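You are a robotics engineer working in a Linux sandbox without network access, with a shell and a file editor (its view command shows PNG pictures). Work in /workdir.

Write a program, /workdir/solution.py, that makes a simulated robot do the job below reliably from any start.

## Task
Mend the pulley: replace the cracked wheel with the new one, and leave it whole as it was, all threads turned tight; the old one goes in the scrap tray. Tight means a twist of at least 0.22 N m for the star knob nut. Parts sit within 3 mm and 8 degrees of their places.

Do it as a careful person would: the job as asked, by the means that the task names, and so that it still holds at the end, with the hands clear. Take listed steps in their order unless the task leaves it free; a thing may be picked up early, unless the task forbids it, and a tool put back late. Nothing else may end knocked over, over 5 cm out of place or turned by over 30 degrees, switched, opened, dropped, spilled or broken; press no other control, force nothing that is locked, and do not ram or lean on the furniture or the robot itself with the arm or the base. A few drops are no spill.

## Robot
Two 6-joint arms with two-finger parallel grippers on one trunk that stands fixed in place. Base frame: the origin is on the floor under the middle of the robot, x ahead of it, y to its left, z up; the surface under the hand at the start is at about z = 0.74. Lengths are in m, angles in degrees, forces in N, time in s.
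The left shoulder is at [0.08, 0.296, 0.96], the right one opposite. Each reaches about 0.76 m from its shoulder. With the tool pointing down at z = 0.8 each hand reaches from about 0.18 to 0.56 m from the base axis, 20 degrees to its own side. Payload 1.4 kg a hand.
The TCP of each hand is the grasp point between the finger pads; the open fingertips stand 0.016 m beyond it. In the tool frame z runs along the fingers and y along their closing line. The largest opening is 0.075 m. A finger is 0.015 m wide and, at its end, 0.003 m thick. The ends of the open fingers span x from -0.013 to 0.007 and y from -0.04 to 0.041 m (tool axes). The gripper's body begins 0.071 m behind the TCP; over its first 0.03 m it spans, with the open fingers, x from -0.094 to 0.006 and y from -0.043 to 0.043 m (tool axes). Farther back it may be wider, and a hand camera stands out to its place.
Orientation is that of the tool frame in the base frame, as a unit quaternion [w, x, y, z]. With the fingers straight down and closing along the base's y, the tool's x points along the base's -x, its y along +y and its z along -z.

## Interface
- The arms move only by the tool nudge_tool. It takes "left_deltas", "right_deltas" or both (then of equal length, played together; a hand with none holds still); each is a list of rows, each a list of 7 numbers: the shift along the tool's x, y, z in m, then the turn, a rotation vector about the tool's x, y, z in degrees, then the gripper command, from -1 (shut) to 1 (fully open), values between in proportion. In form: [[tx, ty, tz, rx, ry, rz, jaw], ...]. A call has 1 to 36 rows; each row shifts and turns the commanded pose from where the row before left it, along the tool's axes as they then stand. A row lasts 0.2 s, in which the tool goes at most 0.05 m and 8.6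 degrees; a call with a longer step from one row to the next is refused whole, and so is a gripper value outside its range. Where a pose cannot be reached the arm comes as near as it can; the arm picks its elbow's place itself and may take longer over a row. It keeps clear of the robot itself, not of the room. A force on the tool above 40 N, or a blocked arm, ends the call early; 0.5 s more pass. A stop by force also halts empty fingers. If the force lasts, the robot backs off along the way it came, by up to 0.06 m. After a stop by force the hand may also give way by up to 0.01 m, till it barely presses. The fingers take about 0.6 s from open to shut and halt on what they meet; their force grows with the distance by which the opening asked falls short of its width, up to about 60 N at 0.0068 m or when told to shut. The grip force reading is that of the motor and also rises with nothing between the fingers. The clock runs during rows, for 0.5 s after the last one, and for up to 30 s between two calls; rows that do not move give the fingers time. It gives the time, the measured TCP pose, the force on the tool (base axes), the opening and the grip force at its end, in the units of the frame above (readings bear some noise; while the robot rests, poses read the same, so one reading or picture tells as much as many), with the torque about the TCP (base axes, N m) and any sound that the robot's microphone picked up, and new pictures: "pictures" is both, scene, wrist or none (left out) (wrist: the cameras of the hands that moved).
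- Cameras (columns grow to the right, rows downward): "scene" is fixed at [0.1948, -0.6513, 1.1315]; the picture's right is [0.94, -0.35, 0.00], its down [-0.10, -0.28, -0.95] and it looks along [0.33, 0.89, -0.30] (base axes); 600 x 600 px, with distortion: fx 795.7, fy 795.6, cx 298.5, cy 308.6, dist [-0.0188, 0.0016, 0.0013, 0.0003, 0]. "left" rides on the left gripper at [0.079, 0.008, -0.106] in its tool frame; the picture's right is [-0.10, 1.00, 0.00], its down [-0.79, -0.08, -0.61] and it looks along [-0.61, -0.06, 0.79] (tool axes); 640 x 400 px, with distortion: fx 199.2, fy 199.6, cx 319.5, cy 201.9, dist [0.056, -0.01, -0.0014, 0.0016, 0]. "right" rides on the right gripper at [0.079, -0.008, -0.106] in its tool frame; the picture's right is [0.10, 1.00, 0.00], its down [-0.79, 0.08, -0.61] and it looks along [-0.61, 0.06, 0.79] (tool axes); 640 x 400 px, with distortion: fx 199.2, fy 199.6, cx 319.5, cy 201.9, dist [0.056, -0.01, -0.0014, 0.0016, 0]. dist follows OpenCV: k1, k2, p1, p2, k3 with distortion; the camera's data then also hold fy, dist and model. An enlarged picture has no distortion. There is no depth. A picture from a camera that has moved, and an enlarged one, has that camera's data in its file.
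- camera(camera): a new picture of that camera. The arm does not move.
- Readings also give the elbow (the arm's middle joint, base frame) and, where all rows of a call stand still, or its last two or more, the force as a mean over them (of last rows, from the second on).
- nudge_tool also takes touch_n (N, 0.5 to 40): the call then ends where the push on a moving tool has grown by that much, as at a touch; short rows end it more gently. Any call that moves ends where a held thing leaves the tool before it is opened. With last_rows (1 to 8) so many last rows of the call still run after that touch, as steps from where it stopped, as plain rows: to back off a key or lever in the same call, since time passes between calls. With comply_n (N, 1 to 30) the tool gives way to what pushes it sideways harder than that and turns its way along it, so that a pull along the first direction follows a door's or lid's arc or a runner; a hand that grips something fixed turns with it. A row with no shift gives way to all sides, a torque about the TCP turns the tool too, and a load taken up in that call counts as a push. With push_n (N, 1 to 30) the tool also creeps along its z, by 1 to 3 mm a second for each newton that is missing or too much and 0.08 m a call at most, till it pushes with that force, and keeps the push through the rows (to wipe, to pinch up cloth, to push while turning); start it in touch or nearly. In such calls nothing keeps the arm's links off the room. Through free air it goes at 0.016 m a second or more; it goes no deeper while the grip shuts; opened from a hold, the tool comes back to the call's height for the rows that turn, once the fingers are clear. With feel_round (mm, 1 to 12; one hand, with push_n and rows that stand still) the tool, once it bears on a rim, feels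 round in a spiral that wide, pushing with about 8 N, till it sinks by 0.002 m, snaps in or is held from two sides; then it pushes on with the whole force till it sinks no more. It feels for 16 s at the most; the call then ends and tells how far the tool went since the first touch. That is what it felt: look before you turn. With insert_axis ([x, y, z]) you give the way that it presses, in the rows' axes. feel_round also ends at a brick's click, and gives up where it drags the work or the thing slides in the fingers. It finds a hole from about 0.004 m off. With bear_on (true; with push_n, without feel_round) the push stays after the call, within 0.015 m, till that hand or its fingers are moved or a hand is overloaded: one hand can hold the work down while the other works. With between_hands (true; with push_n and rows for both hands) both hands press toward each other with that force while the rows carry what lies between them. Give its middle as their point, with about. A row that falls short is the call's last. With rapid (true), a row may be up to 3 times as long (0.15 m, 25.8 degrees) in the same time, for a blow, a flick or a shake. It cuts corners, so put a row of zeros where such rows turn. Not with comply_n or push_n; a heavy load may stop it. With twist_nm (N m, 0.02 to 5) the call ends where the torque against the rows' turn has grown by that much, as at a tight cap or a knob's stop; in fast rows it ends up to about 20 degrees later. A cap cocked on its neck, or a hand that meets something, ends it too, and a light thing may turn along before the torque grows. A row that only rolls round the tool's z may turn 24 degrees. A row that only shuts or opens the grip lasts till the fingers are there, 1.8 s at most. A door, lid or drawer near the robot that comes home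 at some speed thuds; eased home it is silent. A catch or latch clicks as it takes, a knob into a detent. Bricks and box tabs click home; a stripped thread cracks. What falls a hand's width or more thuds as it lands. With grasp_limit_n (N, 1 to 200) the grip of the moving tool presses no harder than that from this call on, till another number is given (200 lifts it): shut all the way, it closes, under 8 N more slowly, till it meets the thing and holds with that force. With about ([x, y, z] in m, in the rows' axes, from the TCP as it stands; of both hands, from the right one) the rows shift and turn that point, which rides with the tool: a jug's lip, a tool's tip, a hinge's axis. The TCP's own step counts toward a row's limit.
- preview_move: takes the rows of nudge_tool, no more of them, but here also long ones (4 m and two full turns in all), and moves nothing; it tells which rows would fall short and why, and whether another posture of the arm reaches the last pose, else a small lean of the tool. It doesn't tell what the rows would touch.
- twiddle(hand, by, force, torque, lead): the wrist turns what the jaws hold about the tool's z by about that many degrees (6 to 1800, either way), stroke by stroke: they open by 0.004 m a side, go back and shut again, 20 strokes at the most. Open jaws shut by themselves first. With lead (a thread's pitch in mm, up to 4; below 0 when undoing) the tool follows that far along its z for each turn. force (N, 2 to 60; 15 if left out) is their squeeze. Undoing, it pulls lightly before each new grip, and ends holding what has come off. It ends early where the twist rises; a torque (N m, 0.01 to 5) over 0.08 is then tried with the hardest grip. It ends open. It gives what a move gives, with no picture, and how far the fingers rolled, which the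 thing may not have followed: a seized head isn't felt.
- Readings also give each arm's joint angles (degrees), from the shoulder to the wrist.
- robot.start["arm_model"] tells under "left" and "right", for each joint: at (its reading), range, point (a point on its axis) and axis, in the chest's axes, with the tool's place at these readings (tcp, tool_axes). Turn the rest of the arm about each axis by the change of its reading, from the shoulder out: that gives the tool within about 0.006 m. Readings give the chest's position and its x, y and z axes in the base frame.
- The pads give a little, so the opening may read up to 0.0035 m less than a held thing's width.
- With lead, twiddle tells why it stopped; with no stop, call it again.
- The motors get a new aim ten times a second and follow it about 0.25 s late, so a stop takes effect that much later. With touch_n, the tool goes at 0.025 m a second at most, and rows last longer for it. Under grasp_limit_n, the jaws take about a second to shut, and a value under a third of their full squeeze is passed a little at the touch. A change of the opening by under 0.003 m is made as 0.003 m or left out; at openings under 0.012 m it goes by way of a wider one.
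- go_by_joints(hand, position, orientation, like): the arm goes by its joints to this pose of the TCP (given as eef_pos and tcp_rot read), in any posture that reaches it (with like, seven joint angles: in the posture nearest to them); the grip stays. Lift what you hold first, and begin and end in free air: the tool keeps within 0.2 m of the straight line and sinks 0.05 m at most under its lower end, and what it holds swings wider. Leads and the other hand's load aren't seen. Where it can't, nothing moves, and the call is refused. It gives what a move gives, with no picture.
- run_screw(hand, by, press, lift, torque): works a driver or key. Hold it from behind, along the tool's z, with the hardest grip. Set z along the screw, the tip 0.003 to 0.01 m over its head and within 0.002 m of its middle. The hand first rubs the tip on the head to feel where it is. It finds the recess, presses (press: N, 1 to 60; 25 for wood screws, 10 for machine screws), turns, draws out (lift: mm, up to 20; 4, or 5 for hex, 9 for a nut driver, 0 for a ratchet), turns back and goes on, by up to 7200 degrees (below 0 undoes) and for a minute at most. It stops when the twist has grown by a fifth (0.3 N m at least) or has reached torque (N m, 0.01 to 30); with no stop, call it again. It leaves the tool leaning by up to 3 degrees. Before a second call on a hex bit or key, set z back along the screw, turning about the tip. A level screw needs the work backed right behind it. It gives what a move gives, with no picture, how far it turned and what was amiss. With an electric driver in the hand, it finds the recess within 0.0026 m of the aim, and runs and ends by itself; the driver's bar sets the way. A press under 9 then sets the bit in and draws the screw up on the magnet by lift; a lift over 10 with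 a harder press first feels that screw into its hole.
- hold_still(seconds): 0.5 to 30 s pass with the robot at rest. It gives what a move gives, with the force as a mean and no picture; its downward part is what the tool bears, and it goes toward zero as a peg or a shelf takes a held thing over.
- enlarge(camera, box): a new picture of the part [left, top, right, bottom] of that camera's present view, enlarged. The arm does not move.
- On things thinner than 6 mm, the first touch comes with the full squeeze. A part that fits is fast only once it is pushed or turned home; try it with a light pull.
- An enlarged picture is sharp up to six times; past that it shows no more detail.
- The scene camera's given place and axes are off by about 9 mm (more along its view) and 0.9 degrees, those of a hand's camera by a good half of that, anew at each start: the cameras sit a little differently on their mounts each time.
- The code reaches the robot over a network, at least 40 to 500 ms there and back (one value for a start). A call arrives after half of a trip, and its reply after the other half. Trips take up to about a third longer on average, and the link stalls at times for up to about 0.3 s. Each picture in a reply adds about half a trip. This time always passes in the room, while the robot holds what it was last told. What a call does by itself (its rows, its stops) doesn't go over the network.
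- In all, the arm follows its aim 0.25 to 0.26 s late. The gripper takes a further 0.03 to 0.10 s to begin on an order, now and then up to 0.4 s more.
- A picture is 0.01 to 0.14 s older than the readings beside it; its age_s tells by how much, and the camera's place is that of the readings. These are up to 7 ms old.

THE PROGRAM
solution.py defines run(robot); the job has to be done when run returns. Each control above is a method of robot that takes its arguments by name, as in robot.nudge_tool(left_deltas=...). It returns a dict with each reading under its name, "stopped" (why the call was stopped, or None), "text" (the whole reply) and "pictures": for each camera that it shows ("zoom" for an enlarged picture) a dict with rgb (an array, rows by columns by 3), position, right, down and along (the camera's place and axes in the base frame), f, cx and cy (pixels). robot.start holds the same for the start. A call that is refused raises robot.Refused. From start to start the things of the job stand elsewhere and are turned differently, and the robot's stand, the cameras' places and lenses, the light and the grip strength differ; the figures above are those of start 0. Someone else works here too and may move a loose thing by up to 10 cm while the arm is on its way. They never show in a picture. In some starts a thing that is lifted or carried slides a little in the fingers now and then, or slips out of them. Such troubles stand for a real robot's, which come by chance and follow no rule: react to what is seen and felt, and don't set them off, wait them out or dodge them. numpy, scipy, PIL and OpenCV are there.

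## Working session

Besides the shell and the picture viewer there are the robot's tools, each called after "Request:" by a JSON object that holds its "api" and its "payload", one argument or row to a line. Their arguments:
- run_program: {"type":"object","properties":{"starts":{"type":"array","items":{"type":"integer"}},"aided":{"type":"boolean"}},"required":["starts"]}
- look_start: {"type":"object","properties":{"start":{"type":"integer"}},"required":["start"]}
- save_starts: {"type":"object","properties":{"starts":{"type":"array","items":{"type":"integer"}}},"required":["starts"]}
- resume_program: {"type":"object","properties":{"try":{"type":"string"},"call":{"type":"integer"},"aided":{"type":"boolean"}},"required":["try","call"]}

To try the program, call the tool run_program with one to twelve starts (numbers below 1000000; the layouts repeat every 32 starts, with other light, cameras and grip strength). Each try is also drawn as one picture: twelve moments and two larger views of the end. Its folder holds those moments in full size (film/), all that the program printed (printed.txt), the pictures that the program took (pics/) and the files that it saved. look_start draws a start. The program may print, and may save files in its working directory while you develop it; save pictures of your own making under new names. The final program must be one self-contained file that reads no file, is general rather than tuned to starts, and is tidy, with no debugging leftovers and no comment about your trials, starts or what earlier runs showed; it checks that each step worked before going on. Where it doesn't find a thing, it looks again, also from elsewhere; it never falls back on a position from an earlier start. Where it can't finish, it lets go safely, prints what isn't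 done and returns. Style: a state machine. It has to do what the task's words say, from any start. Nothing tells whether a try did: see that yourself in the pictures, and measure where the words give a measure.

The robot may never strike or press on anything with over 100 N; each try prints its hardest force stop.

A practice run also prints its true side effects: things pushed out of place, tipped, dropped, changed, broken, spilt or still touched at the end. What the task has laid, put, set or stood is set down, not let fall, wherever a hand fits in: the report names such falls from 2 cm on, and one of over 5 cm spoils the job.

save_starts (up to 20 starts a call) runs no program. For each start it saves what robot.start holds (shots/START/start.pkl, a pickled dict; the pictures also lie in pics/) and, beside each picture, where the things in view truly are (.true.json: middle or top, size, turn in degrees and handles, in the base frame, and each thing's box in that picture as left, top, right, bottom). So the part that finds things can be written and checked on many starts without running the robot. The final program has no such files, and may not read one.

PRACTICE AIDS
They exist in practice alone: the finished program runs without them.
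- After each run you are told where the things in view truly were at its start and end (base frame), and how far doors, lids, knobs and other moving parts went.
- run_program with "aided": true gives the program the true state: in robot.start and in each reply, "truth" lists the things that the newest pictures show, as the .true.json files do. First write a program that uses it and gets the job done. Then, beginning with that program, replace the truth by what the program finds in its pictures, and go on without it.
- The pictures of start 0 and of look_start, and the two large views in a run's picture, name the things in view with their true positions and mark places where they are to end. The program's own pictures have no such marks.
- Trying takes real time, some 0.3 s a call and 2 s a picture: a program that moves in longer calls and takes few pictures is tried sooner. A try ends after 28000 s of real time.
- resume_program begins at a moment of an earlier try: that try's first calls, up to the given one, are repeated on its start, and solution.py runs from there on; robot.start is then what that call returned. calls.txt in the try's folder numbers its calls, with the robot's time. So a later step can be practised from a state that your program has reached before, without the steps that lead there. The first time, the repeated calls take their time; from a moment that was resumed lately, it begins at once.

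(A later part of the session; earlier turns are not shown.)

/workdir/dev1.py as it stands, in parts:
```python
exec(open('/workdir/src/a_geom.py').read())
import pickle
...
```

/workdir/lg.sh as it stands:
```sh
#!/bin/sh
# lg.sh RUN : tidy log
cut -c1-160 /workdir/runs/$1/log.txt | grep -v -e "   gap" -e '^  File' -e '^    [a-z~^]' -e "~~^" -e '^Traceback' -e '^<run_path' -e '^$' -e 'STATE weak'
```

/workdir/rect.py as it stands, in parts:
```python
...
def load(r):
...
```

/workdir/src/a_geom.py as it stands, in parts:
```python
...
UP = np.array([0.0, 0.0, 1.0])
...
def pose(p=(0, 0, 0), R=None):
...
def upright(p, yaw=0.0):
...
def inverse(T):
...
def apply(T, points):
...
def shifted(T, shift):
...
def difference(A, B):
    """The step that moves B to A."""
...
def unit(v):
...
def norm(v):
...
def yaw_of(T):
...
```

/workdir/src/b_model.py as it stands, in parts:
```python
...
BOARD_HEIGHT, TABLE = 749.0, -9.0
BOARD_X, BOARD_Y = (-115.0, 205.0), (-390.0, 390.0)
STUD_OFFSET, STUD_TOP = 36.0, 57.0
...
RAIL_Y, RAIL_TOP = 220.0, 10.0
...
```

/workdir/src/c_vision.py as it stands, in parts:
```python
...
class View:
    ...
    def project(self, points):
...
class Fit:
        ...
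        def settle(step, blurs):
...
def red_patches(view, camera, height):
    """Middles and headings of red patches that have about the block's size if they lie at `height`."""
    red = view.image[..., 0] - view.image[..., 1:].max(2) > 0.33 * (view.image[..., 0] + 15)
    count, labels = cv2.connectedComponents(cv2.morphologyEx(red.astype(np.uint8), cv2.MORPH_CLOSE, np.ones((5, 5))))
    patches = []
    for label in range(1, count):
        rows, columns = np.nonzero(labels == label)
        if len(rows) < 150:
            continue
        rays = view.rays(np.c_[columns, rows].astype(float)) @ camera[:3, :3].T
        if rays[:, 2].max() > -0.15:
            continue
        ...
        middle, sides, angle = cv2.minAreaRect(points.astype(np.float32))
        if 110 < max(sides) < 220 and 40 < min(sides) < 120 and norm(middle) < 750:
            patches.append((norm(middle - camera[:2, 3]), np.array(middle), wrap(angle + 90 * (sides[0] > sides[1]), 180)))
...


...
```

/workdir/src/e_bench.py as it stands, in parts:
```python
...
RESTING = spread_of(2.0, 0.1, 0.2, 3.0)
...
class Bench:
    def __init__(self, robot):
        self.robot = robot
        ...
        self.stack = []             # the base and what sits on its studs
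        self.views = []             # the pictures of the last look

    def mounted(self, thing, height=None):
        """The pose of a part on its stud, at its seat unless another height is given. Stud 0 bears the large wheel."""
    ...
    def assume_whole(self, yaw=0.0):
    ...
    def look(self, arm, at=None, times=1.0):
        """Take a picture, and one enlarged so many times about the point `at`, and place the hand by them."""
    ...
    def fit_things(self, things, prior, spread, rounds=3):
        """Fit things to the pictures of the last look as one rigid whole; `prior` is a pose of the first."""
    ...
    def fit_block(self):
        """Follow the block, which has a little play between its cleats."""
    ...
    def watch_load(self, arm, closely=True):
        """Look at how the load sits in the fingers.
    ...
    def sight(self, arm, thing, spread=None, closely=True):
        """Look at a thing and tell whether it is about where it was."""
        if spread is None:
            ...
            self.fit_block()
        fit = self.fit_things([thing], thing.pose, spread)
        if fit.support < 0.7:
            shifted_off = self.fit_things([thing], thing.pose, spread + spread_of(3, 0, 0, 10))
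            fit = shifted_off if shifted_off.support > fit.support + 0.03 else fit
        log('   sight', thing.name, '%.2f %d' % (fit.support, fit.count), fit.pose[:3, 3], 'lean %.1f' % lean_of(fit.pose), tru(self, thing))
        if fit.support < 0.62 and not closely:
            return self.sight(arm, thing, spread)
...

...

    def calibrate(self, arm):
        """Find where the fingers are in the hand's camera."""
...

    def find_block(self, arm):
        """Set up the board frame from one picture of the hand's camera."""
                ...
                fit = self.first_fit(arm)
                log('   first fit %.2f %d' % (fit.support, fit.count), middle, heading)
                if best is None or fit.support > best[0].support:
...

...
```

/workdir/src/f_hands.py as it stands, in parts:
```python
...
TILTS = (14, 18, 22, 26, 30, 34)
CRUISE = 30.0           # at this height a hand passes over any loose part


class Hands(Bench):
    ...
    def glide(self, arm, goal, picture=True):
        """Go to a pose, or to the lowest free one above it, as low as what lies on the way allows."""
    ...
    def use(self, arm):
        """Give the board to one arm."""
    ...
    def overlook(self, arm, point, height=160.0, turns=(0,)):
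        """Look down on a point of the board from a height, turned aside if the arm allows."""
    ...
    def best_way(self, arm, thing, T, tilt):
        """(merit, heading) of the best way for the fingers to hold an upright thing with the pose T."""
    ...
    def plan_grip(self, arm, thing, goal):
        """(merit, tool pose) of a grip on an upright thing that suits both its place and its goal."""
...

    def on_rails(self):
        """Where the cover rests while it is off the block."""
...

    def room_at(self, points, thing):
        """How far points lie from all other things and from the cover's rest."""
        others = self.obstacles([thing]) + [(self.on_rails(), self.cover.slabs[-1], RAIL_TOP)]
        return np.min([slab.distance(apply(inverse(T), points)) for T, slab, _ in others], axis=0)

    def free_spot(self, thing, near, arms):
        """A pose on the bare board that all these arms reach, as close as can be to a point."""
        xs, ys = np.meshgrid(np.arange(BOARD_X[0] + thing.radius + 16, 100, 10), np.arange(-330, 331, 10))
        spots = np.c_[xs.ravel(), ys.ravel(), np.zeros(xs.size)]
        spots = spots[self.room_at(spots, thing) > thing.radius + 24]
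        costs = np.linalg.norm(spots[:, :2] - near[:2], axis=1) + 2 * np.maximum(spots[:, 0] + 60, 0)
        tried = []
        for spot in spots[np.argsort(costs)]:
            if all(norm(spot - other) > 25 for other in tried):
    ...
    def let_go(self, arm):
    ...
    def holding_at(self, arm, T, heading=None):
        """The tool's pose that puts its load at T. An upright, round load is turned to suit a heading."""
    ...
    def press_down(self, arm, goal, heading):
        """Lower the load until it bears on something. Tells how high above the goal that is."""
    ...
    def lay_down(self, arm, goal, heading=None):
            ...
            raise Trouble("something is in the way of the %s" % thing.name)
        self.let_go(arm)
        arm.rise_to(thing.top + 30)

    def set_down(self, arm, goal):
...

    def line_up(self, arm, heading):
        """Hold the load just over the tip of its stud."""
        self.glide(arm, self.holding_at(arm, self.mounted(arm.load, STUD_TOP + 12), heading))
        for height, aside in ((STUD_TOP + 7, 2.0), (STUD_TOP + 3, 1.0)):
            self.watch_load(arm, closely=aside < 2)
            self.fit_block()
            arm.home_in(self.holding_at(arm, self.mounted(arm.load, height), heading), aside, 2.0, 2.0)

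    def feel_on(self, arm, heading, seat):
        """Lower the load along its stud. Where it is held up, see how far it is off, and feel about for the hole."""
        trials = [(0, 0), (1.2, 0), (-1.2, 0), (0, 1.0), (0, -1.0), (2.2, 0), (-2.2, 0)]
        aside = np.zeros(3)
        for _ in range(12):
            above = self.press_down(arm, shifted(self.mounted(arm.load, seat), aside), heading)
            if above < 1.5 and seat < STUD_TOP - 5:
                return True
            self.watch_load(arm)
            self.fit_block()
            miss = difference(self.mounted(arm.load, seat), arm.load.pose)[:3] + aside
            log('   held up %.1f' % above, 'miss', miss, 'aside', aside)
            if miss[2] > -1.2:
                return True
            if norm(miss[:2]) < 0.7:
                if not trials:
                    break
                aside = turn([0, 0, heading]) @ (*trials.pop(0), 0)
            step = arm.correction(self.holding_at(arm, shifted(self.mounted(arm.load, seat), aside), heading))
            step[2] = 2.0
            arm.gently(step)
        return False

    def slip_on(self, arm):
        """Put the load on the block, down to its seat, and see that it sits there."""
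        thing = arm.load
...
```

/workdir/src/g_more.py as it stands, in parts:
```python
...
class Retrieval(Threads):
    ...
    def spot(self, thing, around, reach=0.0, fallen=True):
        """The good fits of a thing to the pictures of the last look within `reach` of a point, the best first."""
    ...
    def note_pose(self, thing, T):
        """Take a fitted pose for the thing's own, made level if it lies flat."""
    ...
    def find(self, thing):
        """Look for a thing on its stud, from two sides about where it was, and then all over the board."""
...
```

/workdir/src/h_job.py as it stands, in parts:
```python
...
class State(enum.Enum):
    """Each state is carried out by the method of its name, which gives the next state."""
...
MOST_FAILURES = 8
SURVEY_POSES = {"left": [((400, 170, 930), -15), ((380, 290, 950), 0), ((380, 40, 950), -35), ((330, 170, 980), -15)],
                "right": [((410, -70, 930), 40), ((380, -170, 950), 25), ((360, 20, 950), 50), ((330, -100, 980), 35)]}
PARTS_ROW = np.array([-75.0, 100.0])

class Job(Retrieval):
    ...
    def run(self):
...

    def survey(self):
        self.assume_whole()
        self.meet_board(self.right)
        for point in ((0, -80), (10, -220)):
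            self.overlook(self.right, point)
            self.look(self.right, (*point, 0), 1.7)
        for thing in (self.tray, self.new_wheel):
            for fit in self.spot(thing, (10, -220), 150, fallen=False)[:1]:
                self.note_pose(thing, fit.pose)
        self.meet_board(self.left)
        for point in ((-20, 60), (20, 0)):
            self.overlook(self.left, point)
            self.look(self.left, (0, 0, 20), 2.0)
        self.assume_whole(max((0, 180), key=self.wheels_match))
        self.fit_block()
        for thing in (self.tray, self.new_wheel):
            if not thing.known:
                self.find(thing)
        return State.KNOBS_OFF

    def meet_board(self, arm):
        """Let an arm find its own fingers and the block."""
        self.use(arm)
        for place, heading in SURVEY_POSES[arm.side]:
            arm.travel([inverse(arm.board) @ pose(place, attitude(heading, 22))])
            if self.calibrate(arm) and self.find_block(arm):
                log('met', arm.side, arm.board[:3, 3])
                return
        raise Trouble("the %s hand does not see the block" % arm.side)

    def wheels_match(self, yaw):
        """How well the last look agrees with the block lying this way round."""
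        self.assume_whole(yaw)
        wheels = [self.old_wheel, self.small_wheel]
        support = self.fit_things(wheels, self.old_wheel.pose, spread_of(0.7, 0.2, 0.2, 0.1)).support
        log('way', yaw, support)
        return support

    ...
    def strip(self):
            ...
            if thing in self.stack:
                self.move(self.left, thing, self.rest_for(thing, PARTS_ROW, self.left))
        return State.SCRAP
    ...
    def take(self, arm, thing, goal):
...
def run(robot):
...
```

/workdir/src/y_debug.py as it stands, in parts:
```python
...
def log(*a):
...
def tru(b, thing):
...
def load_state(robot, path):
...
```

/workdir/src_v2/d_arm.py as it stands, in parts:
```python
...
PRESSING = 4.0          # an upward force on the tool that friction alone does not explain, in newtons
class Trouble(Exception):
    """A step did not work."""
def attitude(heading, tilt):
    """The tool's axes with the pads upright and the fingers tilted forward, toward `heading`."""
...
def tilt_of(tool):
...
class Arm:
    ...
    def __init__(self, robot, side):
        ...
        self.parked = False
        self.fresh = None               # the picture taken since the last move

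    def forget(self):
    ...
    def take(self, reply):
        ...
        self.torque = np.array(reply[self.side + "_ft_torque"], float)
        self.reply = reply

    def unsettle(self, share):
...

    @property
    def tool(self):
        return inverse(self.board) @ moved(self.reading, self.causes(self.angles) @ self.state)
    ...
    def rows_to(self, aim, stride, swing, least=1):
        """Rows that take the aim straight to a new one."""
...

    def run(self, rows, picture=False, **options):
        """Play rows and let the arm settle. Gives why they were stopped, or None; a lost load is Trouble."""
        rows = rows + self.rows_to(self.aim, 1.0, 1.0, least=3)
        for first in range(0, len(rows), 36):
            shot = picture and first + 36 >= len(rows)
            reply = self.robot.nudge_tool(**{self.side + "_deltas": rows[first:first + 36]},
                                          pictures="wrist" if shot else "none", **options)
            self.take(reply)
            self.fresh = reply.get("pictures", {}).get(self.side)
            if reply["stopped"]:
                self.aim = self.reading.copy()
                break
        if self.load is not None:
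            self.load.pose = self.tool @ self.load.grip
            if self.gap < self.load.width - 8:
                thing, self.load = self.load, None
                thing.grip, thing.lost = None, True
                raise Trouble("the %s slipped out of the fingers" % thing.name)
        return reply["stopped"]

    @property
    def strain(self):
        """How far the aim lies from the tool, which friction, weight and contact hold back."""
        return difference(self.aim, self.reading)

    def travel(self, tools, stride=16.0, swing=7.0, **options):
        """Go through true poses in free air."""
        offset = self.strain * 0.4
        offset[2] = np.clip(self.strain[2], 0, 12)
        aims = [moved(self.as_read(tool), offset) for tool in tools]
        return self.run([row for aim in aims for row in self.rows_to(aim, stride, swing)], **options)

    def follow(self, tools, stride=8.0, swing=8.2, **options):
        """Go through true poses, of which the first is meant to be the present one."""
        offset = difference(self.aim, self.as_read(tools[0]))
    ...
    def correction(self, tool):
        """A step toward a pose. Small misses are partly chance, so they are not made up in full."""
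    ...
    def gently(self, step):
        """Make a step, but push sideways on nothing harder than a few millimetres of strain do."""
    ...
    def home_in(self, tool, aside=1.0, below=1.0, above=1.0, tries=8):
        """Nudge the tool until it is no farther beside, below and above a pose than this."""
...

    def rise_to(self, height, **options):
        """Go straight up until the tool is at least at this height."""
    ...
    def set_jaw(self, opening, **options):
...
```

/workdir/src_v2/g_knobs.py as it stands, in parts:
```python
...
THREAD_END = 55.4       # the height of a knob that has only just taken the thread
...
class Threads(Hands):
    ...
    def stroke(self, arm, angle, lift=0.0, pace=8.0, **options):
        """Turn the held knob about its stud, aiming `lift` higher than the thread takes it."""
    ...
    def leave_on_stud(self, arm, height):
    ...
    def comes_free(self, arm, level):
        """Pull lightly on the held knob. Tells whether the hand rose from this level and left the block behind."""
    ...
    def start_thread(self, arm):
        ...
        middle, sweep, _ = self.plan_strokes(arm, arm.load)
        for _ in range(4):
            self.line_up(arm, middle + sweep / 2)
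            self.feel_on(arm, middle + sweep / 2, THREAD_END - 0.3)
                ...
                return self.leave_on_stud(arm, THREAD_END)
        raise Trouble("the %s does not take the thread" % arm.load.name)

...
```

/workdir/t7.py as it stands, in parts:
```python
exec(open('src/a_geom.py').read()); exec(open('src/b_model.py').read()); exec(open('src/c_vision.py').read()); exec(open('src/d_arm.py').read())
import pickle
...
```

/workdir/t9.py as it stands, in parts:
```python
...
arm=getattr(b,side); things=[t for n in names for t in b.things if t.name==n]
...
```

View /tmp/m.png

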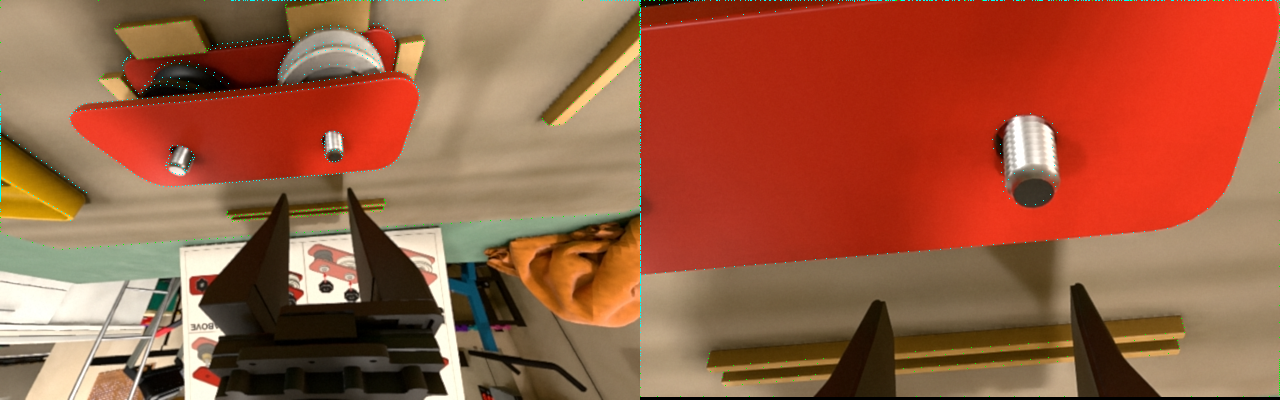

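```bash
cd /workdir && cp -r src src_v3 && mkdir -p old && mv t1.py t10.py t11.py t2.py t20.py t21.py t22.py t23.py t24.py t25.py t26.py t27.py t3.py t4.py t5.py t6.py t7.py t8.py t9.py dev1.py old/ && cat > ed.py <<'E'
def rep(f, a, b, n=1):
    p='/workdir/src/'+f; s=open(p).read()
    assert s.count(a)==n, (f, s.count(a), a[:60])
    open(p,'w').write(s.replace(a,b))
def cut(f, start, end, b):
    p='/workdir/src/'+f; s=open(p).read()
    assert s.count(start)==1, (f, s.count(start), start)
    i=s.index(start); j=s.index(end,i+1) if end else len(s)
    open(p,'w').write(s[:i]+b+s[j:])
E
python3 - <<'E'
from ed import *
# --- arm
cut('d_arm.py','    def run(self, rows','    @property\n    def strain','''    def run(self, rows, picture=False, **options):
        """Play rows and let the arm settle. Gives why they were stopped, or None; a lost load is Trouble."""
        rows = rows + self.rows_to(self.aim, 1.0, 1.0, least=3)
        for first in range(0, len(rows), 36):
            shot = picture and first + 36 >= len(rows)
            reply = self.robot.nudge_tool(**{self.side + "_deltas": rows[first:first + 36]},
                                          pictures="wrist" if shot else "none", **options)
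            self.take(reply)
            stopped = reply["stopped"]
            if stopped:
                self.aim = self.reading.copy()
                break
            if "out of reach" in reply["text"]:
                stopped = "out of reach"
                self.draw_back()
                break
        if self.load is not None:
            self.load.pose = self.tool @ self.load.grip
            if self.gap < self.load.width - 8:
                thing, self.load = self.load, None
                thing.grip, thing.lost = None, True
                self.set_jaw(self.gap + 12)
                raise Trouble("the %s slipped out of the fingers" % thing.name)
        return stopped

    def draw_back(self):
        """Rows that fell short leave the aim unknown; give the arm a new one a little nearer to its shoulder."""
        inward = unit(np.r_[(self.chain.points[0] - self.reading[:3, 3])[:2], 0])
        self.aim = shifted(self.reading, 4 * inward + 4 * UP)
        x, y, z, w = Rotation.from_matrix(self.aim[:3, :3]).as_quat().tolist()
        self.take(self.robot.go_by_joints(hand=self.side, position=(self.aim[:3, 3] / 1000).tolist(),
                                          orientation=[w, x, y, z], like=np.insert(self.angles, 2, 0).tolist()))

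''')
rep('d_arm.py','''        self.reply = reply
''','''        self.fresh = reply.get("pictures", {}).get(self.side)       # the picture taken since the last move
        self.reply = reply
''')
rep('d_arm.py','''        self.fresh = None               # the picture taken since the last move
''','')
# --- sight
rep('e_bench.py','''"""Look at a thing and tell whether it is about where it was."""''','''"""Look at a thing and tell whether it is about where it was; one that is hidden is taken to be."""''')
rep('e_bench.py','''        fit = self.fit_things([thing], thing.pose, spread)
        if fit.support < 0.7:
''','''        fit = self.fit_things([thing], thing.pose, spread)
        if fit.count < 20 * len(self.views):
            log('   hidden', thing.name, fit.count, tru(self, thing))
            return True
        if fit.support < 0.7:
''')
# --- rest and spots
cut('f_hands.py','    def on_rails(self)','    def room_at','''    def choose_rest(self):
        """Settle where the cover lies while it is off the block: across the two rails, and within easy reach."""
        rests = [upright((-near, RAIL_Y - 0.6 * near, RAIL_TOP), yaw_of(self.base.pose)) for near in (0, 8, 16, 24)]
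        self.rest = max(rests, key=lambda rest: min(4.0, self.plan_grip(self.left, self.cover, rest)[0]))

''')
for f in ('f_hands.py','g_more.py','h_job.py'):
    p='/workdir/src/'+f; s=open(p).read(); open(p,'w').write(s.replace('self.on_rails()','self.rest'))
rep('e_bench.py','''        self.views = []             #''','''        self.rest = None            # the cover's pose while it is off the block
        self.views = []             #''')
cut('f_hands.py','    def free_spot','        tried = []','''    def free_spot(self, thing, near, arms):
        """A free place on the board, or else on the table before it, that all these arms reach, close to a point."""
        before = BOARD_X[0] - thing.radius - 26
        xs, ys = np.meshgrid(np.r_[before, np.arange(BOARD_X[0] + thing.radius + 16, 100, 10)], np.arange(-330, 331, 10))
        spots = np.c_[xs.ravel(), ys.ravel(), np.where(xs.ravel() == before, TABLE, 0.0)]
        spots = spots[self.room_at(spots, thing) > thing.radius + 24]
        costs = np.linalg.norm(spots[:, :2] - near[:2], axis=1) + 2 * np.maximum(spots[:, 0] + 60, 0) - 8 * spots[:, 2]
''')
# --- studs
cut('f_hands.py','    def line_up','        self.let_go(arm)\n        thing.pose = self.mounted(thing)\n','''    def line_up(self, arm, heading):
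        """Hold the load a little over the tip of its stud."""
        self.glide(arm, self.holding_at(arm, self.mounted(arm.load, STUD_TOP + 12), heading))
        self.watch_load(arm, closely=False)
        self.fit_block()
        arm.home_in(self.holding_at(arm, self.mounted(arm.load, STUD_TOP + 6), heading), 2.0, 2.0, 2.0)

    def lower_onto(self, arm, heading, seat, aside):
        """Lower the lined-up load along its stud, aiming a little aside. Tells whether it got down to this seat."""
        thing = arm.load
        self.watch_load(arm)
        self.fit_block()
        tip, goal = (shifted(self.mounted(thing, height), (*aside, 0)) for height in (STUD_TOP + 0.5, seat))
        arm.creep_down(self.holding_at(arm, tip, heading))
        if self.press_down(arm, goal, heading) > 1.2 or thing in self.knobs:
            self.watch_load(arm)
            self.fit_block()
        miss = difference(thing.pose, self.mounted(thing, seat))
        log('   landed', miss[:3], 'aside', aside)
        return miss[2] < (1.2 if thing in self.knobs else 2.0) and norm(miss[:2]) < 5

    def slip_on(self, arm):
        """Put the load on the block, down to its seat, and see that it sits there."""
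        thing = arm.load
        _, heading = self.best_way(arm, thing, self.mounted(thing), tilt_of(arm.tool))
        self.line_up(arm, heading)
        for aside in FEELING:
            if self.lower_onto(arm, heading, thing.seat, aside):
                break
            arm.rise_to(arm.tool[2, 3] + STUD_TOP + 3 - thing.place[2])
        else:
            raise Trouble("the %s does not go on" % thing.name)
''')
rep('f_hands.py','''loose part
''','''loose part
FEELING = ((0, 0), (0, 0), (0, 0), (-1.2, 0), (1.2, 0), (0, 1.2), (0, -1.2))    # where a stud is felt for, in turn
''')
rep('d_arm.py','''    def rise_to(self''','''    def creep_down(self, tool):
        """Come down to a pose in small steps, and only while straight over it."""
        for _ in range(14):
            miss, step = difference(tool, self.tool), self.correction(tool)
            centred = norm(miss[:2]) < 0.8 + 0.25 * max(0.0, -miss[2])
            if centred and miss[2] > -1.0 or miss[2] > 1.5 or self.force[2] > PRESSING:
                break
            step[2] = -2.5 if centred else 0.0
            self.gently(step)

    def rise_to(self''')
cut('g_knobs.py','        for _ in range(4):\n            self.line_up','        raise Trouble("the %s does not take','''        heading = middle + sweep / 2
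        self.line_up(arm, heading)
        for aside in FEELING:
            if self.lower_onto(arm, heading, THREAD_END - 0.3, aside) or not self.comes_free(arm, arm.tool[2, 3]):
                level = arm.tool[2, 3]
                self.stroke(arm, -sweep, twist_nm=0.25)
                if not self.comes_free(arm, level):
                    return self.leave_on_stud(arm, THREAD_END)
                self.line_up(arm, heading)
''')
# --- survey
cut('h_job.py','SURVEY_POSES =','PARTS_ROW','''FIRST_LOOKS = [((400, 170, 930), -15), ((380, 290, 950), 0), ((380, 40, 950), -35), ((330, 170, 980), -15)]
''')
cut('h_job.py','    def survey','    def wheels_match','''    def survey(self):
        self.assume_whole()
        self.meet_board(self.left)
        for point in ((-20, 60), (20, 0)):
            self.overlook(self.left, point)
            self.look(self.left, (0, 0, 20), 2.0)
        self.assume_whole(max((0, 180), key=self.wheels_match))
        self.fit_block()
        self.choose_rest()
        self.meet_board(self.right)
        for point in ((0, -80), (10, -220)):
            self.overlook(self.right, point)
            self.look(self.right, (*point, 0), 1.7)
        for thing in (self.tray, self.new_wheel):
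            for fit in self.spot(thing, (10, -220), 150, fallen=False)[:1]:
                self.note_pose(thing, fit.pose)
        for thing in (self.tray, self.new_wheel):
            if not thing.known:
                self.find(thing)
        return State.KNOBS_OFF

    def meet_board(self, arm):
        """Let an arm find its own fingers and the block. The right one looks where the left one saw it."""
        self.use(arm)
        for k, (place, heading) in enumerate(FIRST_LOOKS):
            if arm is self.left:
                arm.travel([inverse(arm.board) @ pose(place, attitude(heading, 22))])
            else:
                arm.board = self.left.board
                arm.forget()
                self.overlook(arm, (0, -20 * k), 170 + 10 * k)
            if self.calibrate(arm) and self.find_block(arm):
                log('met', arm.side, arm.board[:3, 3])
                return
        raise Trouble("the %s hand does not see the block" % arm.side)

''')
rep('c_vision.py','np.ones((5, 5))','np.ones((9, 9))')
rep('c_vision.py','110 < max(sides) < 220 and 40 < min(sides) < 120','90 < max(sides) < 240 and 30 < min(sides) < 140')
E
for d in runs/026_*; do echo "$d: $(./lg.sh ${d#runs/} | grep -e 'first fit' -e '^met' -e ^calibrate | head -12 | cut -c1-22 | sed 's/   first fit//; s/calibrate/C/; s/\[.*//' | tr '\n' ' ')"; done
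```

```text
runs/026_start0: C 0.89   0.39 547   0.25 561  C 0.91  C 0.93   0.74 696  met right  C 0.93   0.80 737  met left  
runs/026_start1: C 0.87   0.66 622  met right  C 0.88   0.80 781  met left  
runs/026_start11: C 0.93   0.41 553   0.26 546  C 0.95  C 0.94   0.69 715  met right  C 0.95   0.79 797  met left  
runs/026_start16: C 0.88   0.71 539   0.21 657  met right  C 0.91   0.74 793  met left  
runs/026_start18: C 0.94   0.75 597  met right  C 0.95   0.78 789  met left  
runs/026_start19: C 0.92   0.70 631  met right  C 0.92   0.76 801  met left  
runs/026_start2: C 0.88   0.72 628  met right  C 0.94   0.79 795  met left  
runs/026_start21: C 0.89   0.69 591   0.20 679  met right  C 0.96   0.81 789   0.81 789  met left  
runs/026_start25: C 0.92  C 0.94  C 0.87  C 0.92  C 0.92  C 0.94  C 0.89  C 0.92  C 0.92  C 0.93  C 0.87  C 0.91  
runs/026_start29: C 0.89   0.40 591   0.18 745  C 0.89  C 0.91   0.70 725  met right  C 0.94   0.83 759  met left  
runs/026_start6: C 0.91   0.75 665   0.23 597   0.22 563  met right  C 0.93   0.80 775  met left  
runs/026_start9: C 0.87   0.74 643   0.45 619  met right  C 0.94   0.79 781  met left  
```

```bash
cd /workdir && python3 - <<'E'
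from ed import *
rep('f_hands.py','''min(4.0, self.plan_grip(self.left, self.cover, rest)[0]))''','''min(4.0, self.best_way(self.left, self.cover, rest, TILTS[0])[0]))''')
E
cat > t33.py <<'E'
exec(open('/workdir/off.py').read())
for s in (11,16,21,1,9,25):
    f=glob.glob('/workdir/runs/026_start%d/st002_KNOBS_OFF.pkl'%s)
    if not f: continue
    b=load_state(None,f[0])
    for k in b.knobs+b.washers: k.pose=None
    print(s,b.left.board[:3,3], b.left.state[9:12])
    for tilt in (-6,0,6,10,14,22):
        print('  tilt',tilt,'block %.1f'%b.best_way(b.left,b.cover,b.cover.pose,tilt)[0],[round(b.best_way(b.left,b.cover,upright((-n,RAIL_Y-.6*n,10),yaw_of(b.base.pose)),tilt)[0],1) for n in (0,8,16,24)])
E
python3 t33.py
```

```text
11 [536.18 218.09 749.  ] [-27.53  -1.94   0.42]
  tilt -6 block 0.5 [6.9, 8.9, 8.9, 8.9]
  tilt 0 block 0.5 [4.8, 7.5, 8.9, 8.9]
  tilt 6 block 2.5 [0.8, 5.3, 7.7, 8.0]
  tilt 10 block 3.5 [-0.4, 2.9, 6.5, 6.9]
  tilt 14 block 4.2 [-1.8, 0.2, 4.0, 5.8]
  tilt 22 block 5.1 [-1.8, -1.8, -0.5, 0.2]
16 [542.33 220.8  749.  ] [-16.17   1.88   0.16]
  tilt -6 block 0.5 [7.8, 8.9, 8.9, 8.9]
  tilt 0 block 1.9 [6.4, 8.6, 8.9, 8.9]
  tilt 6 block 4.1 [4.0, 7.1, 8.9, 8.9]
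  tilt 10 block 5.1 [1.2, 5.6, 8.2, 8.5]
  tilt 14 block 5.9 [0.2, 3.5, 6.9, 7.3]
  tilt 22 block 7.1 [-1.8, -1.5, 0.2, 4.7]
21 [544.21 166.19 749.  ] [-11.21  -5.64  -0.6 ]
  tilt -6 block -1.4 [7.8, 9.0, 9.0, 9.0]
  tilt 0 block -2.3 [7.5, 9.0, 9.0, 9.0]
  tilt 6 block 0.6 [6.9, 9.0, 9.0, 9.0]
  tilt 10 block 2.9 [6.2, 8.6, 9.0, 9.0]
  tilt 14 block 5.2 [5.3, 8.0, 9.0, 9.0]
  tilt 22 block 8.3 [2.5, 6.3, 8.7, 9.0]
1 [566.29 164.1  749.  ] [16.04 -3.06 -1.41]
  tilt -6 block -1.4 [9.0, 9.0, 9.0, 9.0]
  tilt 0 block 0.6 [9.0, 9.0, 9.0, 9.0]
  tilt 6 block 2.6 [9.0, 9.0, 9.0, 9.0]
  tilt 10 block 4.9 [9.0, 9.0, 9.0, 9.0]
  tilt 14 block 6.5 [8.9, 9.0, 9.0, 9.0]
  tilt 22 block 9.0 [7.0, 9.0, 9.0, 9.0]
9 [507.64  49.19 749.  ] [  7.43 -21.05  -1.57]
  tilt -6 block -0.6 [9.1, 9.1, 9.2, 9.2]
  tilt 0 block 3.2 [9.1, 9.1, 9.2, 9.2]
  tilt 6 block 7.5 [9.1, 9.1, 9.2, 9.2]
  tilt 10 block 9.4 [9.1, 9.1, 9.2, 9.2]
  tilt 14 block 9.4 [9.1, 9.1, 9.2, 9.2]
  tilt 22 block 9.4 [9.1, 9.1, 9.2, 9.2]
```

```bash
cd /workdir && cat t28.py; ./lg.sh 026_start16 | awk '/DROP washer 1/{f=1} f' | cut -c1-130 | head -90
```

```text
exec(open('/workdir/off.py').read())
import time
log=print if len(sys.argv)>1 else (lambda *a: None)
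def test(path,names,around=None,fallen=True,reach=130):
    b=load_state(None,'/workdir/runs/'+path+'.pkl')
    for n in names:
        th=[t for t in b.things if t.name==n][0];was=th.lost;th.lost=True
        t=time.time();fs=b.spot(th,th.place if around is None else around,reach,fallen)
        print(path,n,'%.1fs'%(time.time()-t),'was',None if th.pose is None else np.round(th.place));th.lost=was
        for f in fs[:6]: print('    %.2f %d'%(f.support,f.count),np.round(f.pose[:3,3]),'lean %.0f'%lean_of(f.pose))
if __name__=='__main__':
    test('023_start18/st007_STRIP',['cover','knob 1','washer 1'],(20,90))
    test('025_start0/spot1',['scrap tray','new wheel'],(10,-220),False,150)
    test('025_start0/spot3',['cracked wheel'])
    for k in (6,7,8,9):
        a=pickle.load(open('/workdir/runs/025_start0/spot%d.args'%k,'rb'));print(a[1])
        test('025_start0/spot%d'%k,['knob 1','spacer 1'],a[1])
   DROP washer 1 row 3 of 12
!!TROUBLE STRIP the washer 1 slipped out of the fingers
STATE st008_trouble.pkl call 247 t 552 cpu 43
== RECOVER
STATE st010_RECOVER.pkl call 247 t 552 cpu 43
STATE spot7.pkl call 254 t 563 cpu 43
      candidate washer 1 1 0.41 0.29 164 [-27.68  64.99  59.56] [ 0.99 -0.14  0.  ]
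      candidate washer 1 3 0.38 0.29 196 [-27.59  64.96  59.55] [-0.99  0.15 -0.  ]
      candidate washer 1 5 0.42 0.29 164 [-27.8   64.84  59.57] [ 0.97 -0.25 -0.01]
      candidate washer 1 7 0.52 0.37 130 [-74.39  39.66   5.82] [-0.28 -0.1   0.95]
      candidate washer 1 8 0.49 0.34 164 [-82.31  45.19  13.03] [ 0.56 -0.83  0.01]
      candidate washer 1 6 0.48 0.34 164 [-82.31  45.19  13.05] [ 0.57 -0.82  0.01]
      candidate washer 1 4 0.43 0.29 164 [18.29 89.22 13.01] [0.67 0.74 0.  ]
      candidate washer 1 1 0.41 0.29 158 [20.93 86.17 13.03] [ 0.98  0.21 -0.01]
      candidate washer 1 7 0.41 0.28 154 [20.74 84.73 13.06] [ 1.    0.   -0.02]
STATE spot8.pkl call 256 t 571 cpu 48
      candidate washer 1 2 0.48 0.39 194 [-18.3   62.51  48.67] [ 0.02 -0.01  1.  ]
      candidate washer 1 9 0.55 0.38 162 [-21.75  64.26  59.65] [0.58 0.81 0.03]
      candidate washer 1 6 0.49 0.37 164 [-21.68  64.14  59.69] [0.6  0.8  0.03]
      candidate washer 1 3 0.54 0.41 96 [-6.33 83.75 19.59] [0.67 0.74 0.  ]
      candidate washer 1 10 0.57 0.40 122 [-2.2  90.01 12.97] [ 0.41  0.91 -0.01]
      candidate washer 1 1 0.51 0.39 94 [-3.97 86.89 12.94] [ 0.72  0.69 -0.  ]
      candidate washer 1 2 0.45 0.28 164 [-25.05 152.7   13.04] [0.31 0.95 0.  ]
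      candidate washer 1 1 0.44 0.28 164 [-25.18 152.45  13.03] [ 0.24  0.97 -0.  ]
      candidate washer 1 7 0.39 0.26 164 [-26.28 152.07  12.93] [0.52 0.85 0.  ]
STATE spot9.pkl call 258 t 579 cpu 52
      candidate washer 1 1 0.53 0.36 194 [-18.53  62.88  48.43] [ 0.04 -0.02  1.  ]
      candidate washer 1 6 0.41 0.31 196 [-22.95  64.29  59.69] [-0.98  0.2   0.  ]
      candidate washer 1 2 0.40 0.30 196 [-23.06  64.33  59.71] [-0.98  0.18  0.  ]
      candidate washer 1 3 0.33 0.23 166 [122.65  84.39  20.33] [ 0.92  0.39 -0.01]
      candidate washer 1 6 0.35 0.23 164 [121.53  83.32  20.27] [0.85 0.53 0.  ]
      candidate washer 1 2 0.32 0.21 164 [120.88  83.69  20.31] [0.98 0.18 0.  ]
      candidate washer 1 1 0.52 0.31 132 [28.09 81.13 13.  ] [ 0.98 -0.21  0.01]
      candidate washer 1 2 0.50 0.31 126 [24.04 80.89 19.61] [ 0.99 -0.15  0.  ]
      candidate washer 1 7 0.44 0.27 134 [27.08 81.   12.99] [ 0.93 -0.36 -0.01]
STATE spot10.pkl call 260 t 587 cpu 57
      candidate washer 1 14 0.47 0.33 142 [-78.72 117.5   12.22] [-0.04 -0.63  0.77]
      candidate washer 1 11 0.47 0.33 142 [-79.11 117.66  12.45] [-0.   -0.64  0.77]
      candidate washer 1 5 0.46 0.31 140 [-78.84 116.78  13.46] [ 0.18 -0.58  0.79]
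      candidate washer 1 5 0.57 0.37 136 [-78.66  40.8    5.97] [-0.27 -0.24  0.93]
      candidate washer 1 4 0.49 0.34 140 [-80.36  42.15   5.85] [-0.11 -0.36  0.93]
      candidate washer 1 9 0.44 0.34 124 [-80.72  41.7   13.  ] [ 0.95 -0.32 -0.  ]
      candidate washer 1 6 0.53 0.37 138 [-16.5   92.95  19.65] [ 1.   -0.04 -0.01]
      candidate washer 1 9 0.45 0.36 150 [-9.67 92.86 13.06] [1.   0.01 0.  ]
      candidate washer 1 7 0.48 0.33 90 [-0.08 84.75 19.5 ] [ 0.76 -0.65 -0.01]
STATE spot11.pkl call 262 t 596 cpu 61
      candidate washer 1 13 0.43 0.28 272 [-79.7   40.81   8.17] [-0.13 -0.16  0.98]
      candidate washer 1 15 0.40 0.26 280 [-81.25  41.16  10.69] [-0.43 -0.54  0.72]
      candidate washer 1 19 0.41 0.26 264 [-80.44  39.34  10.88] [-0.65 -0.18  0.74]
STATE spot12.pkl call 266 t 605 cpu 63
      candidate washer 1 7 0.34 0.21 164 [ 11.9  202.01  13.01] [ 0.95 -0.3  -0.  ]
      candidate washer 1 11 0.32 0.20 164 [ 11.84 202.2   13.02] [ 0.96 -0.28 -0.  ]
      candidate washer 1 10 0.33 0.20 166 [ 13.05 203.25  13.01] [0.98 0.18 0.  ]
      candidate washer 1 3 0.42 0.25 136 [-30.43 188.62  12.79] [-0.06 -0.95  0.31]
      candidate washer 1 1 0.29 0.22 194 [-32.59 177.81  11.39] [0. 0. 1.]
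      candidate washer 1 8 0.32 0.18 192 [-30.34 183.4   10.93] [-0.25 -0.71  0.66]
      candidate washer 1 8 0.42 0.19 162 [ 83.36 346.66  13.02] [-0.85 -0.53  0.  ]
      candidate washer 1 4 0.45 0.19 186 [ 82.45 346.85  13.  ] [-0.97 -0.22 -0.  ]
      candidate washer 1 9 0.43 0.19 130 [ 83.54 346.9   12.99] [0.81 0.59 0.  ]
STATE spot13.pkl call 268 t 615 cpu 67
      candidate washer 1 5 0.45 0.31 162 [ -29.3  -154.13   32.59] [ 0.68 -0.73 -0.01]
      candidate washer 1 3 0.43 0.30 164 [ -28.61 -153.61   32.59] [ 0.6  -0.8  -0.01]
      candidate washer 1 2 0.45 0.30 164 [ -28.92 -153.76   32.62] [ 0.63 -0.77 -0.01]
      candidate washer 1 1 0.49 0.30 134 [  -6.26 -134.03   12.65] [-0.71 -0.66  0.26]
      candidate washer 1 3 0.41 0.29 136 [  -0.97 -138.38   13.01] [0.95 0.32 0.01]
      candidate washer 1 12 0.37 0.28 134 [  -0.93 -138.36   12.96] [-0.95 -0.32 -0.01]
      candidate washer 1 2 0.30 0.19 164 [-35.22  28.73  13.05] [1.   0.04 0.02]
      candidate washer 1 7 0.25 0.17 142 [-33.5   29.49  13.05] [ 0.97 -0.26  0.01]
      candidate washer 1 1 0.25 0.17 198 [-35.07  28.32  12.94] [-1.   -0.06 -0.02]
STATE spot14.pkl call 272 t 633 cpu 71
      candidate washer 1 6 0.45 0.25 166 [-116.95  -37.8     0.51] [0.91 0.01 0.41]
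      candidate washer 1 7 0.32 0.22 134 [-128.79  -43.03    4.03] [ 0.77  0.64 -0.  ]
      candidate washer 1 9 0.32 0.22 124 [-132.    -41.69    4.03] [ 0.68  0.73 -0.  ]
      candidate washer 1 1 0.30 0.23 196 [ -49.44 -249.16   26.91] [0.   0.01 1.  ]
      candidate washer 1 2 0.33 0.20 124 [ -43.98 -244.07   11.32] [ 0.39 -0.52  0.76]
      candidate washer 1 7 0.25 0.20 164 [ -57.75 -249.82   38.  ] [ 1.   -0.09 -0.  ]
      candidate washer 1 1 0.34 0.23 166 [ -14.25 -105.56   12.92] [ 0.9   0.43 -0.01]
      candidate washer 1 3 0.35 0.23 164 [ -14.63 -105.8    12.95] [ 0.93  0.35 -0.01]
      candidate washer 1 11 0.32 0.22 164 [ -14.92 -105.84   12.97] [ 0.96  0.29 -0.01]
STATE spot15.pkl call 274 t 641 cpu 76
      candidate washer 1 9 0.42 0.29 164 [ -22.94 -178.98   32.67] [ 0.11  0.99 -0.02]
      candidate washer 1 4 0.40 0.29 164 [ -29.9  -176.3    32.56] [0.75 0.67 0.02]
      candidate washer 1 5 0.40 0.29 164 [ -22.85 -179.16   32.65] [ 0.14  0.99 -0.01]
      candidate washer 1 1 0.40 0.25 162 [ -32.44 -245.24   38.07] [0.07 1.   0.04]
      candidate washer 1 2 0.40 0.24 182 [ -33.73 -249.83   37.94] [-0.08 -1.    0.  ]
      candidate washer 1 10 0.39 0.21 160 [ -33.08 -243.91   15.98] [ 0.12 -0.97  0.22]
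      candidate washer 1 1 0.38 0.16 164 [ 118.99 -187.24   13.11] [ 0.99 -0.16  0.  ]
      candidate washer 1 2 0.36 0.16 164 [ 117.4  -188.01   13.01] [ 1.   -0.08  0.  ]
      candidate washer 1 5 0.38 0.16 166 [ 119.44 -186.98   13.04] [ 0.98 -0.19  0.  ]
!!TROUBLE RECOVER the washer 1 is nowhere to be seen
```

```bash
cd /workdir && cat > t34.py <<'E'
exec(open('/workdir/off.py').read())
ims=[]
for k in (7,8,9):
    b=load_state(None,'/workdir/runs/026_start16/spot%d.pkl'%k)
    th=b.washers[0]
    for vi in (0,1):
        T=pose((-18.5,62.7,47))
        v=b.views[vi];cam=v.camera
        c=v.project(apply(inverse(cam),T[:3,3]));half=v.focal[0]*40/norm(T[:3,3]-cam[:3,3]);kk=200/half
        M=np.array([[kk,0,200-kk*c[0]],[0,kk,200-kk*c[1]]])
        ims.append(cv2.warpAffine(np.ascontiguousarray(v.rgb[:,:,::-1]),M,(400,400),flags=cv2.INTER_CUBIC))
    f=b.fit_things([th],T,RESTING);print(k,f.support,f.grade,f.pose[:3,3],b.stack and [t.name for t in b.stack])
cv2.imwrite('/tmp/m.png',np.vstack([np.hstack(ims[0::2]),np.hstack(ims[1::2])]))
E
python3 t34.py
```

```text
7 0.6288659793814433 0.5163281783730349 [-18.38  63.01  47.  ] ['base', 'cracked wheel', 'small wheel', 'cover', 'spacer 1', 'spacer 2', 'washer 2']
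8 0.5773195876288659 0.49021658302068377 [-18.35  62.35  47.  ] ['base', 'cracked wheel', 'small wheel', 'cover', 'spacer 1', 'spacer 2', 'washer 2']
9 0.634020618556701 0.5202775120805868 [-18.13  62.56  46.99] ['base', 'cracked wheel', 'small wheel', 'cover', 'spacer 1', 'spacer 2', 'washer 2']
```

View /tmp/m.png

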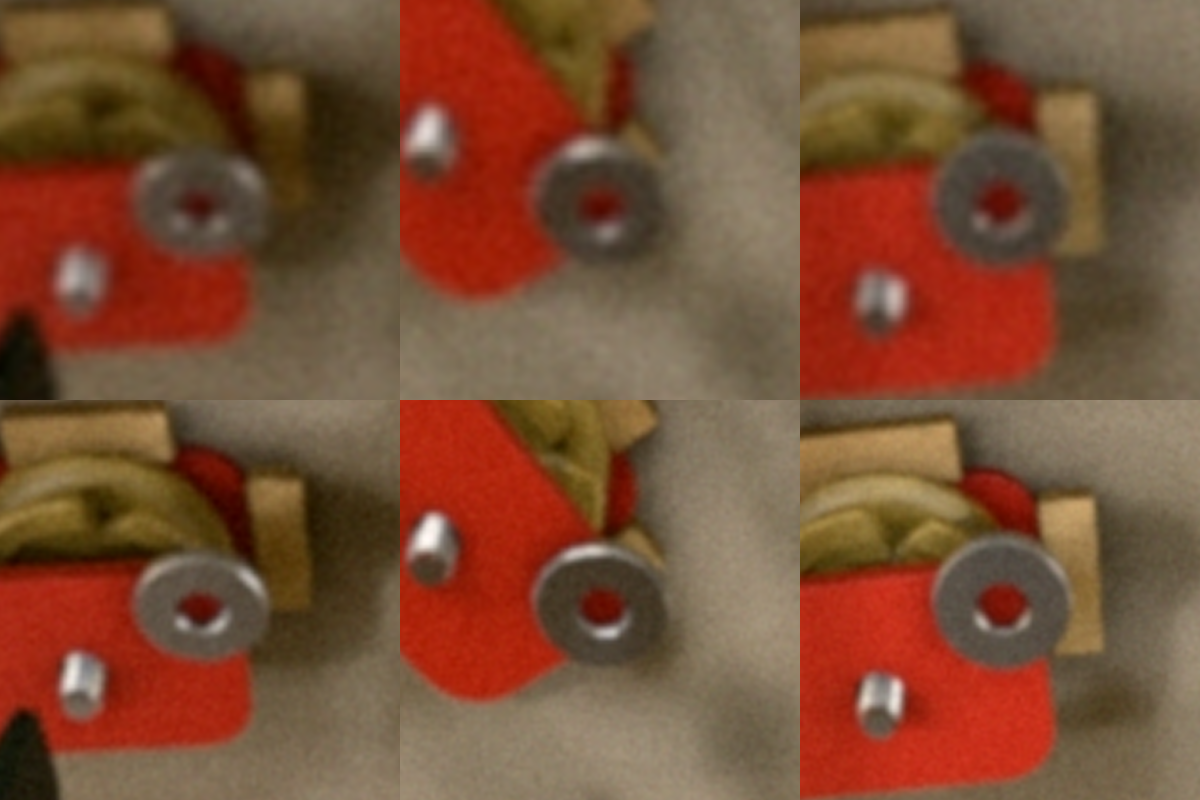

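```bash
cd /workdir && python3 - <<'E'
import glob,pickle,re
for d in sorted(glob.glob('runs/026_*')):
    L=open(d+'/log.txt').read().splitlines()
    for i,l in enumerate(L):
        m=re.match(r'STATE (spot\d+)\.pkl',l)
        if m:
            a=pickle.load(open(d+'/'+m.group(1)+'.args','rb'))
            if a[2]==0:
                nxt=[x for x in L[i+1:i+5] if 'found' in x]
                print(d[9:],m.group(1),L[i+1].strip()[10:100],'|',nxt[0].split('TRUE')[1] if nxt else 'REJ')
E
```

```text
start0 spot6 cracked wheel 1 0.65 0.46 1110 [-20.7   41.83  26.53] [0. 0. 1.] |  [-20.  42.  16.] t0
start1 spot4 washer 1 1 0.78 0.56 390 [-54.49 132.46   1.59] [0.02 0.01 1.  ] |  [-54. 133.   2.] t180
start1 spot6 knob 1 2 0.83 0.77 534 [-80.22 210.88  10.19] [ 0.01 -0.01  1.  ] |  [-80.  211.   -0.5] t0
start1 spot8 washer 2 7 0.77 0.51 384 [ -3.98 -35.18  54.82] [-0.54 -0.02  0.84] |  [ -5. -35.  56.] t38
start1 spot10 washer 2 1 0.75 0.54 390 [-53.67 -43.93   1.33] [ 0.   -0.01  1.  ] |  [-53. -44.   0.] t0
start1 spot12 washer 2 1 0.76 0.57 390 [-75.65 -40.61   1.44] [-0. -0.  1.] |  [-76. -40.   0.] t0
start11 spot5 knob 1 1 0.89 0.82 470 [ 22.76 128.68  10.43] [ 0.01 -0.01  1.  ] |  [ 23.  129.   -0.5] t0
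start11 spot7 knob 1 2 0.90 0.80 494 [-70.95 220.64  10.28] [ 0.02 -0.01  1.  ] |  [-71.  221.   -0.5] t0
start16 spot4 knob 2 1 0.70 0.64 498 [-63.27  19.18  10.33] [0.02 0.01 1.  ] |  [-63.   19.   -0.5] t0
start16 spot6 knob 2 1 0.77 0.69 496 [-79.66  23.72   9.41] [ 0.01 -0.03  1.  ] |  [-80.   23.   -0.5] t0
start16 spot11 washer 1 13 0.43 0.28 272 [-79.7   40.81   8.17] [-0.13 -0.16  0.98] | REJ
start16 spot18 washer 1 2 0.37 0.25 290 [ 0.39 93.22  1.83] [0.01 0.01 1.  ] | REJ
start16 spot21 washer 1 16 0.55 0.33 218 [-66.02 116.66   3.37] [-0.34  0.36  0.87] | REJ
start16 spot22 washer 1 19 0.50 0.31 254 [-79.58  39.01   9.06] [-0.64 -0.07  0.77] | REJ
start19 spot5 washer 1 1 0.78 0.54 390 [-34.39  89.28   1.22] [0.   0.01 1.  ] |  [-34.  89.   0.] t0
start19 spot7 knob 1 14 0.72 0.64 562 [-135.48  114.17    8.74] [-1.   -0.01 -0.  ] |  [-136.  114.    9.] t90
start19 spot9 knob 1 3 0.83 0.75 496 [-82.44 116.62   9.7 ] [-0.   -0.02  1.  ] |  [-83.  117.   -0.5] t0
start19 spot11 new wheel 1 0.76 0.69 1174 [ -61.28 -119.76   10.35] [0. 0. 1.] |  [ -61. -120.    0.] t0
start19 spot13 washer 1 1 0.67 0.50 388 [-85.2  168.57   2.08] [-0.   -0.01  1.  ] |  [-85. 169.   0.] t0
start19 spot16 washer 1 1 0.45 0.35 266 [55.02 26.02 12.23] [ 0.28 -0.96  0.  ] | REJ
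start19 spot19 washer 1 3 0.81 0.60 180 [55.45 17.66  2.01] [-0.01 -0.01  1.  ] |  [56. 18.  2.] t180
start19 spot21 washer 1 2 0.75 0.51 212 [55.71 18.42  1.97] [-0.    0.03  1.  ] |  [56. 18.  2.] t180
start2 spot4 cracked wheel 6 0.61 0.43 1094 [-47.63 -34.92  23.92] [-0.57  0.01  0.82] |  [-48. -35.  24.] t34
start2 spot6 cracked wheel 1 0.78 0.62 1168 [ -70.75 -111.03   10.01] [-0.  0.  1.] |  [ -71. -111.    0.] t0
start2 spot8 new wheel 1 0.66 0.64 1190 [  39.03 -158.78   10.04] [-0.01 -0.    1.  ] |  [  39. -159.    0.] t0
start2 spot10 cover 2 0.77 0.74 1156 [ -1.57 190.52  11.93] [-0.    0.01  1.  ] |  [ -2.  190.    9.6] t0
start2 spot12 cover 2 0.80 0.76 1072 [  1.31 196.28  12.45] [0.01 0.   1.  ] |  [  2.  196.    9.6] t0
start2 spot14 washer 2 1 0.82 0.61 388 [-84.58 210.07   1.2 ] [ 0.01 -0.    1.  ] |  [-85. 210.   0.] t0
start2 spot16 cover 20 0.76 0.69 1156 [ -1.49 220.6   12.1 ] [-0.  0.  1.] |  [ -2.  220.    9.6] t0
start2 spot18 cover 18 0.75 0.68 1156 [ -5.85 219.85  12.17] [0. 0. 1.] |  [ -6.  220.    9.6] t0
```

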